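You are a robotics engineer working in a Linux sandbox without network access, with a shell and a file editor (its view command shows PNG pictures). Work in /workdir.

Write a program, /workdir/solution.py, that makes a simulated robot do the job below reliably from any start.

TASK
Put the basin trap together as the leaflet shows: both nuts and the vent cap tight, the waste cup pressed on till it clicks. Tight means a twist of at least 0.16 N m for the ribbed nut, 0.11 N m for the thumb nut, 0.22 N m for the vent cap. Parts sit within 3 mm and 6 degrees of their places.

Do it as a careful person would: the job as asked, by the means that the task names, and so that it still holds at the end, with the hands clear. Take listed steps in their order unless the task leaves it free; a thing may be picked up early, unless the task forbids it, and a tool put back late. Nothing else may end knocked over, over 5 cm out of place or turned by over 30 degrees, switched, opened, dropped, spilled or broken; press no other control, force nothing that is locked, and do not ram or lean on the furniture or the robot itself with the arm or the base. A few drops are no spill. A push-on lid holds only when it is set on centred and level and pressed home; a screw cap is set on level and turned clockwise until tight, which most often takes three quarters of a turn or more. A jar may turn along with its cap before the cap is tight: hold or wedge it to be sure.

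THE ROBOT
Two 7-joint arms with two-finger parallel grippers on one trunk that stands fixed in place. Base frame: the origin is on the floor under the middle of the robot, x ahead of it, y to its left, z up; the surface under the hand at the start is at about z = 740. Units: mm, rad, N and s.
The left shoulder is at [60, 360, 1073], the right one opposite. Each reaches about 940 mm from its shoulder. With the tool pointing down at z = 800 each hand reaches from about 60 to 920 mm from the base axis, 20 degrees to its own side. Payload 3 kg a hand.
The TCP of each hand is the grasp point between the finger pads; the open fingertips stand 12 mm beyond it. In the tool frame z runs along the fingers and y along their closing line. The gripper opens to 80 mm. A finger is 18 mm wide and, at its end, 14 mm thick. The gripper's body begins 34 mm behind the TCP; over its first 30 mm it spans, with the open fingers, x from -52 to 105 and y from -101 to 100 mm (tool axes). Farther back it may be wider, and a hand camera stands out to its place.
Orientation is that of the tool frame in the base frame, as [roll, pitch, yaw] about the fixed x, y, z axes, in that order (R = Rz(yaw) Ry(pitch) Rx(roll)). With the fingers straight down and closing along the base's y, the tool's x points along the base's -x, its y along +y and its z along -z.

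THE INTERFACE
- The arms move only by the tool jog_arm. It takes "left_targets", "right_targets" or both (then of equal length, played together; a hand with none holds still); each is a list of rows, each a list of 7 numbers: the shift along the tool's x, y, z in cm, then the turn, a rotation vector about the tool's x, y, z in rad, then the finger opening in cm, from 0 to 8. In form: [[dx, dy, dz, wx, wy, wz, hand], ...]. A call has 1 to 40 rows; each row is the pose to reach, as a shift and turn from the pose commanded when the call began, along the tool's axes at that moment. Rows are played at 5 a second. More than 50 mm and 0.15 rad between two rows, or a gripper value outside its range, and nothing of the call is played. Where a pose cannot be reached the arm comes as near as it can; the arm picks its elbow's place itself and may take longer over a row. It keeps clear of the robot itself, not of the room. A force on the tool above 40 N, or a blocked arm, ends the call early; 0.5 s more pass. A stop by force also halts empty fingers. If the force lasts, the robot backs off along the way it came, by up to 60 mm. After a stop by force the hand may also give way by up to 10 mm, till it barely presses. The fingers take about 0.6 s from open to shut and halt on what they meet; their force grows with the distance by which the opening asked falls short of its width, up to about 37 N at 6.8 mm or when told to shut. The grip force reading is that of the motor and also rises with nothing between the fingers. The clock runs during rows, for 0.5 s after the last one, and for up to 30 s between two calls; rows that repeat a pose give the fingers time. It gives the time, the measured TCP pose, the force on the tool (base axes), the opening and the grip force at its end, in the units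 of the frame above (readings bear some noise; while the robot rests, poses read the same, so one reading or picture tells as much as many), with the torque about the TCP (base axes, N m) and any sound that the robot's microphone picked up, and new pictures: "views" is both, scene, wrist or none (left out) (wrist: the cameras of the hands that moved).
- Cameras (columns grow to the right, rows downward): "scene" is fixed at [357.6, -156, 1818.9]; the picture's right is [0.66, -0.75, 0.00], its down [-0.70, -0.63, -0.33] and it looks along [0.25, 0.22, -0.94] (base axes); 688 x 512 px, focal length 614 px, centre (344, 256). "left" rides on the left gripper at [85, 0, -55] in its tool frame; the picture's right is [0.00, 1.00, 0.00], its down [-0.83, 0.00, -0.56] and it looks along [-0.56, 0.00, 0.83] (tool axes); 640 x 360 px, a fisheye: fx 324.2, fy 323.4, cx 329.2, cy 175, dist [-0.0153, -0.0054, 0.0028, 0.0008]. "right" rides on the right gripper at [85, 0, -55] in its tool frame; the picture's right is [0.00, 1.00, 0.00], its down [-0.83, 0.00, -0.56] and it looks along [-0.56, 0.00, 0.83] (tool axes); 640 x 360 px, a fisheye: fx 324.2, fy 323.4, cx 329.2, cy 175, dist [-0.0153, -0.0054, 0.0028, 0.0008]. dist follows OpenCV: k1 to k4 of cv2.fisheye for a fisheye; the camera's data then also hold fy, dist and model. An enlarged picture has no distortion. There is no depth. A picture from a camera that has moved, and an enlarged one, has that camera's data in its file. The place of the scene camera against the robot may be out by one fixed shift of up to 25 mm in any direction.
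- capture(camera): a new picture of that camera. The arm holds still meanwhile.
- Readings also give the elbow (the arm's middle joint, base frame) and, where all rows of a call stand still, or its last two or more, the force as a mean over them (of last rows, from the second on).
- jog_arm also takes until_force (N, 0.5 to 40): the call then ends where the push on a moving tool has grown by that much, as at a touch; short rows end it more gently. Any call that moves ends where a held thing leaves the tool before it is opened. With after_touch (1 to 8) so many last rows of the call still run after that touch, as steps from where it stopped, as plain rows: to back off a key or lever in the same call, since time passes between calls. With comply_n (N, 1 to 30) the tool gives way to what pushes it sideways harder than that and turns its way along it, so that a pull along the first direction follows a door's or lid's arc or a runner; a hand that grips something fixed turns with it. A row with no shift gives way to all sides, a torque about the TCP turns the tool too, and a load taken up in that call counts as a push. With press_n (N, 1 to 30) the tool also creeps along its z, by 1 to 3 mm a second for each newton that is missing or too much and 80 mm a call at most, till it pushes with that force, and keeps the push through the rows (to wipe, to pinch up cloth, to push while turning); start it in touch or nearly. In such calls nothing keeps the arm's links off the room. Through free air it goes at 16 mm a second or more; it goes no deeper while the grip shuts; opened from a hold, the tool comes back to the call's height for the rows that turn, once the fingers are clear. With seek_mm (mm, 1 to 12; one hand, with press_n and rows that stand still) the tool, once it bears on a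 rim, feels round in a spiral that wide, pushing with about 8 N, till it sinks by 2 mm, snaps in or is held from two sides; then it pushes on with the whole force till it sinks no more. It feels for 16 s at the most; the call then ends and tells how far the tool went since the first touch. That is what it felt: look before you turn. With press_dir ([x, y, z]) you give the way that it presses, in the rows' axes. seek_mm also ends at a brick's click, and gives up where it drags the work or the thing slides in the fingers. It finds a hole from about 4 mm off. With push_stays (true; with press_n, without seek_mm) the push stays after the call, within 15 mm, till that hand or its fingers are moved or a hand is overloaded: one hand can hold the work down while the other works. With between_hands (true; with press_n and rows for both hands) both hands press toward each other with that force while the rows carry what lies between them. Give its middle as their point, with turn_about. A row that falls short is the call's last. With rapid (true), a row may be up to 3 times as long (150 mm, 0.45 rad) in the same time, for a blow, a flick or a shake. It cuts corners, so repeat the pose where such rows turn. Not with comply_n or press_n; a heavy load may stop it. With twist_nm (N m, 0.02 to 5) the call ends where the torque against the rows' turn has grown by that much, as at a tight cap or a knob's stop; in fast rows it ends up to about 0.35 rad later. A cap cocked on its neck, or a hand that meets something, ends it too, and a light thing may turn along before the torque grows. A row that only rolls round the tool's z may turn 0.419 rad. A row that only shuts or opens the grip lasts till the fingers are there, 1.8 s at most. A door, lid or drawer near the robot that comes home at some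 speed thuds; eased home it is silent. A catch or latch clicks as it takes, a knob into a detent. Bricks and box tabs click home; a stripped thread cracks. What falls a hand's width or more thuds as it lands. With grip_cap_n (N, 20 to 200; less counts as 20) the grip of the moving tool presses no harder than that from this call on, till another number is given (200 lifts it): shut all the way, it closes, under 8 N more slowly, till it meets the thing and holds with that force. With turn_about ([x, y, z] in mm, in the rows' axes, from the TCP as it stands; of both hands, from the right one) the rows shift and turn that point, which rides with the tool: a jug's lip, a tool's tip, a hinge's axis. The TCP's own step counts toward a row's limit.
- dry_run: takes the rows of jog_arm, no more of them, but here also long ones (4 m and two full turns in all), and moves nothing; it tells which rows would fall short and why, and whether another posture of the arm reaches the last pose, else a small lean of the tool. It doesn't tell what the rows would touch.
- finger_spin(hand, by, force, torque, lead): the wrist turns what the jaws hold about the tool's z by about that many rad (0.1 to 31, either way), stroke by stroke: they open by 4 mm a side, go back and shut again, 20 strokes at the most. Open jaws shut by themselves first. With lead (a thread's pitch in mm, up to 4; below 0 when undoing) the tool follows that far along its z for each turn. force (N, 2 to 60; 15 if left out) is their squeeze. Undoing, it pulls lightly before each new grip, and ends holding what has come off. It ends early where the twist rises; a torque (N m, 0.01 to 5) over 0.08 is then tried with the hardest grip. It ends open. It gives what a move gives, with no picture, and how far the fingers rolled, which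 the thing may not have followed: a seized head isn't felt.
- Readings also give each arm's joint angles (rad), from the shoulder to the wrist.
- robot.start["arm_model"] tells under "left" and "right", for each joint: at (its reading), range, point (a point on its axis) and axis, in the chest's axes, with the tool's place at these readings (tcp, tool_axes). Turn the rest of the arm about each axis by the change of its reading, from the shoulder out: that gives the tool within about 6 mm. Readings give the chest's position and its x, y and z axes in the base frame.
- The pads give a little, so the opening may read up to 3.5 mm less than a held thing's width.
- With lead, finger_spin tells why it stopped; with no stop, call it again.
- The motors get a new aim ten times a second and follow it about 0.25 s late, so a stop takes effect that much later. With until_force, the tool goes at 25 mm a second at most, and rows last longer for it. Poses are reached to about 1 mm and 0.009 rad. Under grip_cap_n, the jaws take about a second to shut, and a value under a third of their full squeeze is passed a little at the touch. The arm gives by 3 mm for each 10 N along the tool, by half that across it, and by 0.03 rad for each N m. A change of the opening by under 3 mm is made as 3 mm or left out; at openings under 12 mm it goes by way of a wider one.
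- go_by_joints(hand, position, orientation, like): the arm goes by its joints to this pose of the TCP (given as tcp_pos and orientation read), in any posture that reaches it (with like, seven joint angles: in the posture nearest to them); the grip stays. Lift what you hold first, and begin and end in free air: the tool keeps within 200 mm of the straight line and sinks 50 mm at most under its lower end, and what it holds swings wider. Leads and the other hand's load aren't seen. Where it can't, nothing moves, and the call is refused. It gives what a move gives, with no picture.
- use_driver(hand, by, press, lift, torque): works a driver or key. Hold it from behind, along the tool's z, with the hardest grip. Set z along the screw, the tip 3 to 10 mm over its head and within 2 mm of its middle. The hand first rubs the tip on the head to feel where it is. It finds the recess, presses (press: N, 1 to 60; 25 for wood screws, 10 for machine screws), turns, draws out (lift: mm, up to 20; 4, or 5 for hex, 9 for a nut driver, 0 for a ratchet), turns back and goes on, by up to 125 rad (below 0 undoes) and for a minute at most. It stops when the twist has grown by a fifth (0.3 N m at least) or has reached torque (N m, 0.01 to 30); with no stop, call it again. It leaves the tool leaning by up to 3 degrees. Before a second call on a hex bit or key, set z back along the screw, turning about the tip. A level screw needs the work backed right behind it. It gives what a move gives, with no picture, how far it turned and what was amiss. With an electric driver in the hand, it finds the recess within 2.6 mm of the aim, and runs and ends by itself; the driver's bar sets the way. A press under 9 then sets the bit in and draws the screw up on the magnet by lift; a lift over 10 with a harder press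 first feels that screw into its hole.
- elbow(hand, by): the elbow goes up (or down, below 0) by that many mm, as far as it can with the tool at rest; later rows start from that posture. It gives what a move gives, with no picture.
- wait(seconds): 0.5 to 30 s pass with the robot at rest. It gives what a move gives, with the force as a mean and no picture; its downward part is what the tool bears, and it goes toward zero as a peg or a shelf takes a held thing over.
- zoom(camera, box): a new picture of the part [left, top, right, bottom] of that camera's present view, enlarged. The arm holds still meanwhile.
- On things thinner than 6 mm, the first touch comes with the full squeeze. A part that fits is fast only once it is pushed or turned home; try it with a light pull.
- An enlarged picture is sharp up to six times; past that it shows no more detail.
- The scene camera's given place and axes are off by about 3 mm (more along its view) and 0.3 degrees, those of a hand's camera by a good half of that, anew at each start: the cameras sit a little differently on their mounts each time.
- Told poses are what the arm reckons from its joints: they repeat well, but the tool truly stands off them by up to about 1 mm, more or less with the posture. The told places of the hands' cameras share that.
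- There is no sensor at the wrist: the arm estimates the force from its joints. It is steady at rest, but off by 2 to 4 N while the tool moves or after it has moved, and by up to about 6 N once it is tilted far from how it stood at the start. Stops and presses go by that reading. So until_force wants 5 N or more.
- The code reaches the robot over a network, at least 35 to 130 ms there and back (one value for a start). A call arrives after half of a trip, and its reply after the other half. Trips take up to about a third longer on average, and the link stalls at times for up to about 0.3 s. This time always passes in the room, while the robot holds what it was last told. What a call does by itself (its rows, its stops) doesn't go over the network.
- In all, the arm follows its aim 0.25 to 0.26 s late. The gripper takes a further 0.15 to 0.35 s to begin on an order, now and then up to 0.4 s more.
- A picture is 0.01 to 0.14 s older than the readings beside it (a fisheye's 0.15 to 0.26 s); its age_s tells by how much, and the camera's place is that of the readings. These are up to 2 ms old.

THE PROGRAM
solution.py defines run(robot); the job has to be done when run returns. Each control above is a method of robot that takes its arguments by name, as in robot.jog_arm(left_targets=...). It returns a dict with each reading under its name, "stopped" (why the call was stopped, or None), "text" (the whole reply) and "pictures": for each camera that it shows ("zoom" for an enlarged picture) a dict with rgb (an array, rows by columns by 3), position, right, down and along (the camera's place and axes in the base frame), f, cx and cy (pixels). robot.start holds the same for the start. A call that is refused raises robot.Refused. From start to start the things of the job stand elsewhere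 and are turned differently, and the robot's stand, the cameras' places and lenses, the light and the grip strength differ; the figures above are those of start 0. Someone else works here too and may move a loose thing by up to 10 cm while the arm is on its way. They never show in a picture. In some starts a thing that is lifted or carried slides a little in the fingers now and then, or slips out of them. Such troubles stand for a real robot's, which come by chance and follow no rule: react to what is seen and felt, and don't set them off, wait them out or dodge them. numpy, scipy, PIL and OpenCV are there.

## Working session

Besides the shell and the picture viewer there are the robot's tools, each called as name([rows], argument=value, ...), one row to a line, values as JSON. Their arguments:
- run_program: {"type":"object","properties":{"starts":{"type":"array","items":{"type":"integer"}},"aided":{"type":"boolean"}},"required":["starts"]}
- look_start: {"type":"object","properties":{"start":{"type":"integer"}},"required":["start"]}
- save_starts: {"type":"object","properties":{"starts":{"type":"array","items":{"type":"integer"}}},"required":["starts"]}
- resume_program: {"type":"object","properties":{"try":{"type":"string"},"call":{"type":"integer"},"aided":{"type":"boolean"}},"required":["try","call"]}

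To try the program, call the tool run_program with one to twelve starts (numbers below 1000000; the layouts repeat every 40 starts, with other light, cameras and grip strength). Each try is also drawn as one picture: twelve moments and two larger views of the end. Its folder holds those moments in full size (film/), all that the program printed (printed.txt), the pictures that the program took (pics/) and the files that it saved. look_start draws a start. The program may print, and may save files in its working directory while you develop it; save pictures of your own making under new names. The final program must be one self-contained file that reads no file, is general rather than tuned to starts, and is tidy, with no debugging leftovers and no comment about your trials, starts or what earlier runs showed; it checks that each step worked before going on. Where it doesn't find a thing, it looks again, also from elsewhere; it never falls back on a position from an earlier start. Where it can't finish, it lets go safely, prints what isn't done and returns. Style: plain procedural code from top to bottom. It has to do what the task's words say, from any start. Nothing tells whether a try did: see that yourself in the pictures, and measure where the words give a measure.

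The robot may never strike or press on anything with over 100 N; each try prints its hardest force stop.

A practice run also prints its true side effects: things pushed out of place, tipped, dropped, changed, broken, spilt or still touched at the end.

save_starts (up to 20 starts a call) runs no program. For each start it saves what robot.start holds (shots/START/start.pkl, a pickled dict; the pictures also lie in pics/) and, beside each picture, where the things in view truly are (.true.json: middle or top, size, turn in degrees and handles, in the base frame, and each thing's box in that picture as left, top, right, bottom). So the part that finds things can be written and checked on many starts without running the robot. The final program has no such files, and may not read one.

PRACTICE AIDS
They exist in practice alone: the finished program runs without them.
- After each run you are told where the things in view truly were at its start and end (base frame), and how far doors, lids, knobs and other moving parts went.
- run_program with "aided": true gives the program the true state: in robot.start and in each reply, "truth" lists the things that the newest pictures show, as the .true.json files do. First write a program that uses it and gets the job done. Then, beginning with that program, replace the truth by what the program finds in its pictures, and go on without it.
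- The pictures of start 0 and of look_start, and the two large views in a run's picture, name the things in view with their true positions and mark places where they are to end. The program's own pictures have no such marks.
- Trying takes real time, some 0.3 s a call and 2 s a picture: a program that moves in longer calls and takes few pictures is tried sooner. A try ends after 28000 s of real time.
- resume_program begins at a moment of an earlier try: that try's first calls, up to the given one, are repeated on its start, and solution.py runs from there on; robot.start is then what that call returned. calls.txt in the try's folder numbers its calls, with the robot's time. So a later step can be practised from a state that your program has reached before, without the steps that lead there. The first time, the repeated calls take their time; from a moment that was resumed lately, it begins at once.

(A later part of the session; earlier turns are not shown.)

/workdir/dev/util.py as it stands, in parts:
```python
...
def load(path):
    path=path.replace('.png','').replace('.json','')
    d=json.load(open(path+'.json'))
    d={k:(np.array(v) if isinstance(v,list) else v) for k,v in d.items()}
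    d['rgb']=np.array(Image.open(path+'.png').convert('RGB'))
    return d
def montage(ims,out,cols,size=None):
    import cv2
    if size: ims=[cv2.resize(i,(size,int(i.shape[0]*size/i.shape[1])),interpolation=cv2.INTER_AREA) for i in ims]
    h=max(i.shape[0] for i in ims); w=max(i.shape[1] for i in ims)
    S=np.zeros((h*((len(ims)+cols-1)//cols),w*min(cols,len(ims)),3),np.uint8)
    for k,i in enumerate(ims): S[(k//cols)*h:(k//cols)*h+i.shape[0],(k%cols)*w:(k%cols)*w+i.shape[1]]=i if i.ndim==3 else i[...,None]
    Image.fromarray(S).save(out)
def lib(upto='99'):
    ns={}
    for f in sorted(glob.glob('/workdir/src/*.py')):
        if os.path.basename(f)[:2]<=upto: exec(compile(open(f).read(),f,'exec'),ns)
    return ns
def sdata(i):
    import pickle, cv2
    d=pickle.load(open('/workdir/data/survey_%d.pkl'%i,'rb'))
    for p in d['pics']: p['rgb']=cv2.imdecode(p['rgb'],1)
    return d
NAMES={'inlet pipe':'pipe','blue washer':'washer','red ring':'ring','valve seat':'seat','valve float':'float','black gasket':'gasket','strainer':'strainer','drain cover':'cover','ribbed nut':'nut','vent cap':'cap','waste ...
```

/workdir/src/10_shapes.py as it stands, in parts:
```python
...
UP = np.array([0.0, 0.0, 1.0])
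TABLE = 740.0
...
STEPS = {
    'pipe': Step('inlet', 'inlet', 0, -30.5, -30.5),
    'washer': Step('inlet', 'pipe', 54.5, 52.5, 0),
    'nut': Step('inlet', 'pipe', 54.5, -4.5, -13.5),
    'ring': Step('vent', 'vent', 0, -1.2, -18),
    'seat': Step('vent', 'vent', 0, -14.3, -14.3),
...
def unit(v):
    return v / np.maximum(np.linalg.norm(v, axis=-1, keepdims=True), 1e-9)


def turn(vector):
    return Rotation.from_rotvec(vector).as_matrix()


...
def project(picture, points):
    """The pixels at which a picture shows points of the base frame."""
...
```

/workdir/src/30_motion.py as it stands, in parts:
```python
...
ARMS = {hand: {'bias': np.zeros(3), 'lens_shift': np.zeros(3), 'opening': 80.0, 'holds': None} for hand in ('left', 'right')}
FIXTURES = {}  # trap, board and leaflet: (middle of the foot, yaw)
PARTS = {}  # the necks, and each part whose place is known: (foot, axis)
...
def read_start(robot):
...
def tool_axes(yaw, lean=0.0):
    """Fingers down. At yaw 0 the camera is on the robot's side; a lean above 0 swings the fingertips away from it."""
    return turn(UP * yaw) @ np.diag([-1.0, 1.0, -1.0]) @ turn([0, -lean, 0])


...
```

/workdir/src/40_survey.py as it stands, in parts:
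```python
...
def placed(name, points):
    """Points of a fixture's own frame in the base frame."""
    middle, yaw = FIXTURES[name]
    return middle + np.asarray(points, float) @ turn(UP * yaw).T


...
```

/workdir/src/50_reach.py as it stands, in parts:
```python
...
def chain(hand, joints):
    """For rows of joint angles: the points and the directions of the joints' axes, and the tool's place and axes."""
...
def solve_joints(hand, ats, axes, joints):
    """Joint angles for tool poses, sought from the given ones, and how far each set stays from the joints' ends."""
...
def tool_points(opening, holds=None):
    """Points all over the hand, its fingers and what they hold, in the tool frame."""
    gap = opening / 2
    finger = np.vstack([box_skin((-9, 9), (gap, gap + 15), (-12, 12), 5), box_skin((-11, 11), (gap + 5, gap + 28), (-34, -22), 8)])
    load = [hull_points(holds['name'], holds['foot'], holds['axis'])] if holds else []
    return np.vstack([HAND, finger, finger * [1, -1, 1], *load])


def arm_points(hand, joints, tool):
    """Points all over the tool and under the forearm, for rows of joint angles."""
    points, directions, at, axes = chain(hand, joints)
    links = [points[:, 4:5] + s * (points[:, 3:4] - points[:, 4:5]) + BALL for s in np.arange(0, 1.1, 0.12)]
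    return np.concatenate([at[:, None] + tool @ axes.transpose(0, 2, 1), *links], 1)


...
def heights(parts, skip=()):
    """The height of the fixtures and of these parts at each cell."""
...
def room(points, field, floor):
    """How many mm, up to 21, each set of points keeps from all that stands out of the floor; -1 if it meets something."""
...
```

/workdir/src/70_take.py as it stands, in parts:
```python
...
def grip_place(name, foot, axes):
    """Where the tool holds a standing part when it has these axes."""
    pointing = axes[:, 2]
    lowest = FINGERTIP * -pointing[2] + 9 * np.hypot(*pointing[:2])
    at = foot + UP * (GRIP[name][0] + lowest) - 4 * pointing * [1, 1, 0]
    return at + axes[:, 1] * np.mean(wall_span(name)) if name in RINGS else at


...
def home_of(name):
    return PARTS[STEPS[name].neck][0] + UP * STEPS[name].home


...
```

View /workdir/runs/026_start11/view_003.jpg

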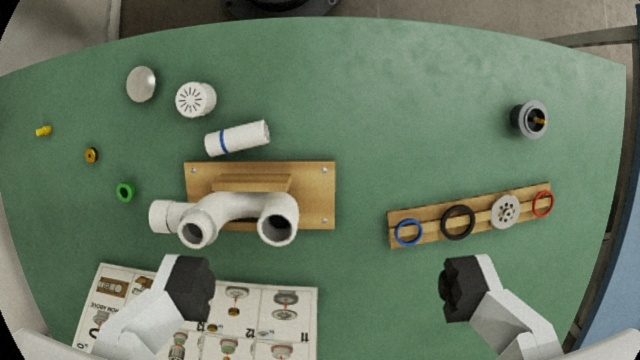

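```bash
cd /workdir; cat > dev/t_hold2.py <<'EOF'
import sys,time,pickle; sys.path.insert(0,'dev')
from util import *; import cv2
L=lib('80'); globals().update(L)
np.set_printoptions(suppress=True,linewidth=220,precision=2)
class R: start=pickle.load(open('shots/11/start.pkl','rb'))
read_start(R)
hand='right'
low, high = ARMS[hand]['model']['range'].T
for T in ((690,120),(740,70),(787,71),(790,120)):
    FIXTURES['trap']=np.r_[T,740.],0; FIXTURES['leaflet']=np.r_[T,740.]+[220,0,0],0; FIXTURES['board']=np.r_[T,740.]+[20,290,0],0
    PARTS['inlet'], PARTS['vent'] = ((rim, UP) for rim in placed('trap', [(0, 45, 125), (0, -45, 145)]))
    for n in list(STEPS)[:-1]: PARTS[n]=home_of(n),UP
    field=heights(PARTS, [n for n in STEPS if STEPS[n].neck == 'inlet'])
    print(T)
    for lean,hh in ((1.5,17),(1.3,25),(1.3,34)):
        row=[]
        for yaw in (-20,-10,0,10,20,30,40):
            N=150; fr=np.tile(tool_axes(np.radians(yaw),lean),(N,1,1)); at=np.tile(PARTS['cup'][0]+UP*hh,(N,1))
            j,lee=solve_joints(hand,at,fr,np.random.default_rng(0).uniform(low+.3,high-.3,(N,7)))
            kept=room(arm_points(hand,j,tool_points(60)),field,TABLE); k=np.argmax(lee)
            kt=room(at[:1,None]+tool_points(60)@fr[0].T,field,TABLE)[0]
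            row.append('%3d: lee %.2f tool %2d arm %2d'%(yaw,lee[k],kt,kept[k]))
            if yaw==30: jj=j[k],chain(hand,j[k:k+1])[0][0,[3,4]]
        print('  ',lean,hh,' |'.join(row)); print('        ',jj[0],jj[1].ravel().round())
EOF
python3 dev/t_hold2.py
```

```text
(690, 120)
   1.5 17 -20: lee 0.16 tool 15 arm 15 |-10: lee 0.08 tool 15 arm 15 |  0: lee 0.03 tool  6 arm  6 | 10: lee 0.30 tool -1 arm -1 | 20: lee 0.57 tool -1 arm -1 | 30: lee 0.18 tool -1 arm -1 | 40: lee -1.00 tool -1 arm -1
         [-1.67 -1.23  2.11  1.43 -2.68  0.46 -2.56] [ 160.  -56. 1139.  492.  106. 1005.]
   1.3 25 -20: lee 0.32 tool 15 arm 15 |-10: lee 0.32 tool 15 arm 15 |  0: lee 0.25 tool  9 arm  9 | 10: lee 0.24 tool -1 arm -1 | 20: lee 0.57 tool -1 arm -1 | 30: lee 0.14 tool -1 arm -1 | 40: lee -1.00 tool -1 arm  3
         [ 0.73  0.81 -0.04  1.41 -2.72  0.41 -3.45] [ 276. -172. 1230.  550.   53. 1061.]
   1.3 34 -20: lee 0.34 tool 15 arm 15 |-10: lee 0.34 tool 15 arm 15 |  0: lee 0.27 tool  9 arm  9 | 10: lee 0.26 tool  6 arm  6 | 20: lee 0.57 tool  6 arm  6 | 30: lee 0.15 tool  6 arm  6 | 40: lee -1.00 tool  6 arm  9
         [ 0.74  0.8  -0.06  1.41 -2.71  0.39 -3.45] [ 273. -172. 1234.  550.   53. 1070.]
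(740, 70)
   1.5 17 -20: lee 0.14 tool 15 arm 15 |-10: lee 0.05 tool 15 arm 15 |  0: lee 0.03 tool  6 arm  6 | 10: lee 0.43 tool -1 arm -1 | 20: lee 0.40 tool -1 arm -1 | 30: lee 0.05 tool -1 arm -1 | 40: lee 0.04 tool -1 arm -1
         [ 1.47  1.46 -1.24  1.38 -2.82  0.45 -2.15] [ 171.  -53. 1081.  527.   77.  980.]
   1.3 25 -20: lee 0.32 tool 15 arm 15 |-10: lee 0.28 tool 15 arm 15 |  0: lee 0.25 tool  9 arm  9 | 10: lee 0.28 tool -1 arm -1 | 20: lee 0.28 tool -1 arm -1 | 30: lee -1.00 tool -1 arm  0 | 40: lee 0.01 tool -1 arm -1
         [ 1.52  1.73 -1.47  1.36  2.86  0.39 -1.25] [ 156.  -53. 1015.  519.   84.  955.]
   1.3 34 -20: lee 0.33 tool 21 arm 21 |-10: lee 0.28 tool 15 arm 15 |  0: lee 0.28 tool  9 arm  9 | 10: lee 0.30 tool  6 arm  6 | 20: lee 0.28 tool  6 arm  6 | 30: lee 0.01 tool  6 arm  6 | 40: lee 0.03 tool  6 arm  6
         [-0.12  1.16  0.98  1.43 -2.85  0.52  2.03] [ 374. -328. 1158.  616.  -48. 1027.]
(787, 71)
   1.5 17 -20: lee 0.16 tool  9 arm  9 |-10: lee 0.11 tool 15 arm 15 |  0: lee 0.03 tool  9 arm  9 | 10: lee 0.29 tool -1 arm -1 | 20: lee 0.42 tool -1 arm -1 | 30: lee 0.05 tool -1 arm -1 | 40: lee 0.07 tool -1 arm -1
         [ 1.32  1.67 -1.42  1.09 -2.81  0.32 -1.92] [ 218.  -77. 1031.  569.   85.  962.]
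   1.3 25 -20: lee 0.30 tool 15 arm 15 |-10: lee 0.32 tool 15 arm 15 |  0: lee 0.25 tool  9 arm  9 | 10: lee 0.23 tool -1 arm -1 | 20: lee 0.47 tool -1 arm -1 | 30: lee 0.04 tool -1 arm -1 | 40: lee 0.15 tool -1 arm -1
         [ 0.86  1.23 -0.52  1.22 -0.01 -0.53  0.52] [ 302. -143. 1110.  618.  -32.  907.]
   1.3 34 -20: lee 0.33 tool 15 arm 15 |-10: lee 0.32 tool 15 arm 15 |  0: lee 0.28 tool  9 arm  9 | 10: lee 0.25 tool  6 arm  6 | 20: lee 0.46 tool  6 arm  6 | 30: lee 0.06 tool  6 arm  6 | 40: lee 0.17 tool  6 arm  6
         [-1.81 -1.66  1.71  1.11  2.81  0.32 -1.28] [ 215.  -75. 1032.  566.   86.  965.]
(790, 120)
   1.5 17 -20: lee -1.00 tool  9 arm -1 |-10: lee 0.14 tool 15 arm 15 |  0: lee 0.07 tool  9 arm  9 | 10: lee 0.02 tool -1 arm -1 | 20: lee 0.35 tool -1 arm -1 | 30: lee 0.25 tool -1 arm -1 | 40: lee 0.08 tool -1 arm -1
         [ 1.1   1.46 -1.08  0.79 -2.61  0.22 -2.56] [ 270. -110. 1069.  592.  106. 1005.]
   1.3 25 -20: lee -1.00 tool 15 arm 21 |-10: lee 0.31 tool 15 arm 15 |  0: lee 0.31 tool  9 arm  9 | 10: lee 0.26 tool -1 arm -1 | 20: lee 0.23 tool -1 arm -1 | 30: lee 0.20 tool -1 arm -1 | 40: lee 0.39 tool -1 arm -1
         [-2.52 -1.48 -2.62  0.55  0.76 -0.38 -1.21] [ 298. -140. 1030.  569.  132.  950.]
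   1.3 34 -20: lee -1.00 tool 15 arm 21 |-10: lee 0.33 tool 15 arm 15 |  0: lee 0.32 tool  9 arm  9 | 10: lee 0.29 tool  6 arm  6 | 20: lee 0.25 tool  6 arm  6 | 30: lee 0.22 tool  6 arm  6 | 40: lee 0.40 tool  6 arm  6
         [ 0.81  1.51 -0.16  0.39  1.54 -0.21 -1.3 ] [ 291. -138. 1011.  570.  136.  967.]
```

```bash
cd /workdir; cat > dev/t_l3.py <<'EOF'
import sys,time,pickle; sys.path.insert(0,'dev')
from util import *; import cv2
L=lib('70'); globals().update(L)
np.set_printoptions(suppress=True,linewidth=220,precision=2)
class R: start=pickle.load(open('shots/11/start.pkl','rb'))
read_start(R)
FX=pickle.load(open('data/fixtures.pkl','rb'))
for i in range(20):
    d=sdata(i); T={NAMES[k]:t for k,t in d['truth'].items()}; tr=FX[i]['trap'][0]
    near={n:(np.array(T[n]['centre'][:2])-tr[:2]).round().astype(int).tolist() for n in STEPS}
    print(i,tr[:2],'leaflet',(FX[i]['leaflet'][0]-tr)[:2],round(FX[i]['leaflet'][1],2),{n:v for n,v in near.items() if abs(v[1])<200 and v[0]>-110})
i=3
d=sdata(i); T={NAMES[k]:t for k,t in d['truth'].items()}; FIXTURES.update(FX[i])
for n in STEPS: PARTS[n]=np.r_[T[n]['centre'][:2],T[n]['foot_top_z'][0]],UP
PARTS['inlet'], PARTS['vent'] = ((rim, UP) for rim in placed('trap', [(0, 45, 125), (0, -45, 145)]))
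name='thumb'; foot=PARTS[name][0]; field=heights(PARTS,[name])
ims=[cv2.applyColorMap(np.clip((field-740)*1.5,0,255).astype(np.uint8),cv2.COLORMAP_JET)[::-1,::-1]]
for hand in ARMS:
  for off,opening in ((0,40),(-23,80),(23,80)):
    for roll in (-.4,-.2,0,.2,.4):
      fr=np.array([tool_axes(y,l)@turn([roll,0,0]) for l in np.linspace(-.9,.5,15) for y in np.radians(np.arange(0,360,6))])
      ats=np.array([grip_place(name,foot,a)+a[:,1]*off+UP*abs(np.sin(roll))*(opening/2+14) for a in fr])
      pts=ats[:,None]+tool_points(opening)@fr.transpose(0,2,1)
      kept=room(pts,field,740)
      ok=np.flatnonzero(kept>=0)
      if len(ok) and hand=='left': print(off,roll,[(int(k%60*6),round(np.linspace(-.9,.5,15)[k//60],1),int(kept[k])) for k in ok[np.argsort(-kept[ok])][:8]])
p=d['pics']; montage([q['rgb'] for q in p[:4]],'pics/m.png',2)
EOF
python3 dev/t_l3.py
```

```text
0 [690.  71.] leaflet [276. -66.] 0.14 {'pipe': [-107, -40], 'washer': [-84, 192], 'float': [-59, 73], 'thumb': [90, -51]}
1 [591. -79.] leaflet [ 288. -111.] 0.14 {'washer': [40, 158], 'seat': [97, 10], 'float': [-94, -62]}
2 [537. -28.] leaflet [249. 108.] 0.07 {'seat': [99, 7], 'float': [-10, -165], 'cup': [-104, 151]}
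3 [591. -79.] leaflet [216. -90.] -0.07 {'washer': [27, 172], 'thumb': [71, -25]}
4 [687. -31.] leaflet [318. -87.] -0.28 {'pipe': [19, 161], 'seat': [-76, -163], 'cap': [-3, -191]}
5 [591. 119.] leaflet [ 264. -123.] 0.1 {'washer': [55, 175], 'nut': [-76, 163], 'float': [108, -28], 'cap': [-107, 7], 'cover': [-52, -183]}
6 [639.  23.] leaflet [306. -57.] 0.07 {'washer': [70, 148], 'cap': [-30, -161], 'cover': [140, -118]}
7 [ 537. -229.] leaflet [294. -96.] -0.17 {'washer': [18, 178], 'seat': [-7, -169], 'cap': [106, -116]}
8 [690. -28.] leaflet [288.  42.] 0.03 {'washer': [26, 184], 'nut': [-70, 195], 'float': [146, -90], 'thumb': [-78, -147]}
9 [540. -28.] leaflet [303. -96.] 0.03 {'pipe': [131, 26], 'nut': [230, 173], 'seat': [-8, -168], 'thumb': [48, -187]}
10 [489. -79.] leaflet [288. -90.] -0.07 {'washer': [230, 184], 'nut': [12, 195], 'float': [-5, -181], 'cap': [59, -151], 'thumb': [-73, -6]}
11 [591.  71.] leaflet [ 246. -132.] -0.03 {'cap': [-53, -147]}
12 [639. -25.] leaflet [ 279. -165.] 0.0 {'washer': [14, 165], 'thumb': [92, -91], 'cover': [-58, -185]}
13 [738. -28.] leaflet [ 231. -156.] -0.03 {'washer': [74, 165], 'thumb': [-40, -155]}
14 [642. -28.] leaflet [327.  60.] 0.1 {'pipe': [141, 44], 'washer': [-20, 181], 'seat': [40, -198], 'float': [-48, -190], 'cap': [114, -82]}
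15 [687.  71.] leaflet [339.  30.] 0.17 {'washer': [71, 145], 'seat': [51, -147], 'float': [-86, -64], 'thumb': [-78, -174]}
16 [591.  71.] leaflet [339. -24.] 0.07 {'washer': [102, 165], 'float': [90, 50], 'cover': [103, -153]}
17 [588. -28.] leaflet [ 252. -117.] 0.21 {'washer': [162, 193], 'thumb': [37, -198]}
18 [786.  71.] leaflet [306.  75.] 0.0 {'washer': [13, 168], 'cup': [151, 169]}
19 [639. 122.] leaflet [243. -36.] -0.17 {'washer': [51, 198], 'cup': [-92, 148]}
```

View /workdir/pics/m.png

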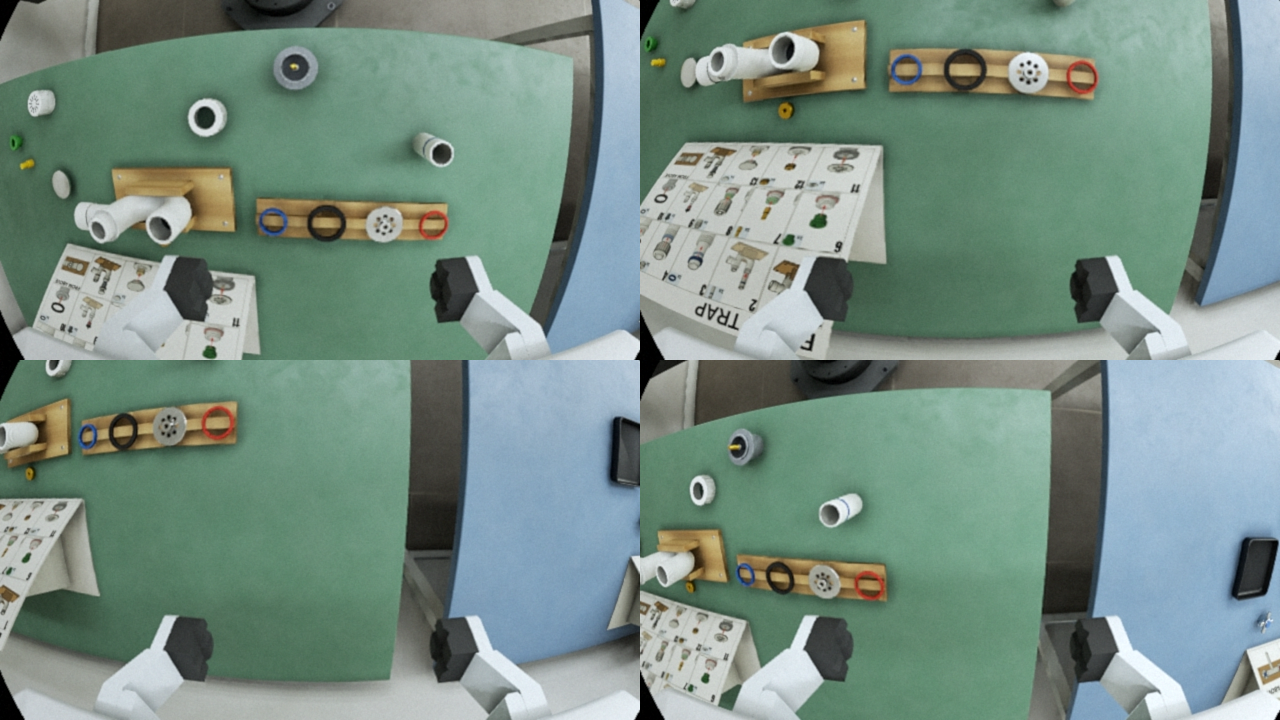

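```bash
cd /workdir; cp -r src /workdir/data/src_v1
cat > dev/t_bias.py <<'EOF'
# band height on the pipe, from take-fits
import sys,glob,pickle; sys.path.insert(0,'dev')
from util import *; import cv2
L=lib('40'); globals().update(L)
def loadfit(f):
    d=pickle.load(open(f,'rb')); p=d['pic']; p['rgb']=cv2.imdecode(p['rgb'],1); p['hidden']=cv2.imdecode(p['hidden'],0); return d
for f in sorted(glob.glob('runs/02[3-6]*/fit*pipe.pkl')):
    d=loadfit(f)
    if d['who']!='take': continue
    foot=d['out'][0]; p=d['pic']; r=unit((p['position']-foot)*[1,1,0]); z=np.arange(40,85,.1)
    px=project(p,foot+r*15.95+np.outer(z,UP)).round().astype(int); c=p['rgb'][px[:,1],px[:,0]].astype(float)
    b=z[c[:,2]>c[:,0]*1.3]; print(f,foot[2],b.min(),b.max())
EOF
python3 dev/t_bias.py; for n in pipe washer nut ring seat float cap cup gasket strainer thumb cover; do echo -n "$n: "; grep -h "FIT.* take $n " runs/02[3-6]*/log.txt | sed 's/.*take [a-z]* \[\([^]]*\)\].*/\1/' | awk '{printf "%s ", $3}'; echo; done
```

```text
runs/023_start17/fit_009_pipe.pkl 739.3789044802288 56.20000000000023 61.90000000000031
runs/024_start11/fit_011_pipe.pkl 739.4146289513584 56.20000000000023 61.90000000000031
runs/024_start17/fit_010_pipe.pkl 739.5177609118861 56.20000000000023 61.90000000000031
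runs/025_start17/fit_001_pipe.pkl 739.4259706632039 56.10000000000023 62.00000000000031
runs/026_start11/fit_001_pipe.pkl 739.2262177750853 56.20000000000023 62.200000000000315
pipe: 739.38 739.41 739.52 739.43 739.23 
washer: 756.93 756.28 755.92 756.34 756.56 
nut: 740.05 739.96 739.94 740.23 740.32 739.81 739.82 739.77 
ring: 757.04 756.18 
seat: 739.11 738.85 739.05 739.73 
float: 740.55 740.38 740.62 739.4 
cap: 738.5 739.77 738.52 738.67 738.41 738.93 
cup: 740.34 734.59 740.36 
gasket: 756.38 
strainer: 756.17 756.73 756.65 
thumb: 738.29 738.33 738.64 
cover: 738.47 738.5 740.17 739.98 739.49 
```

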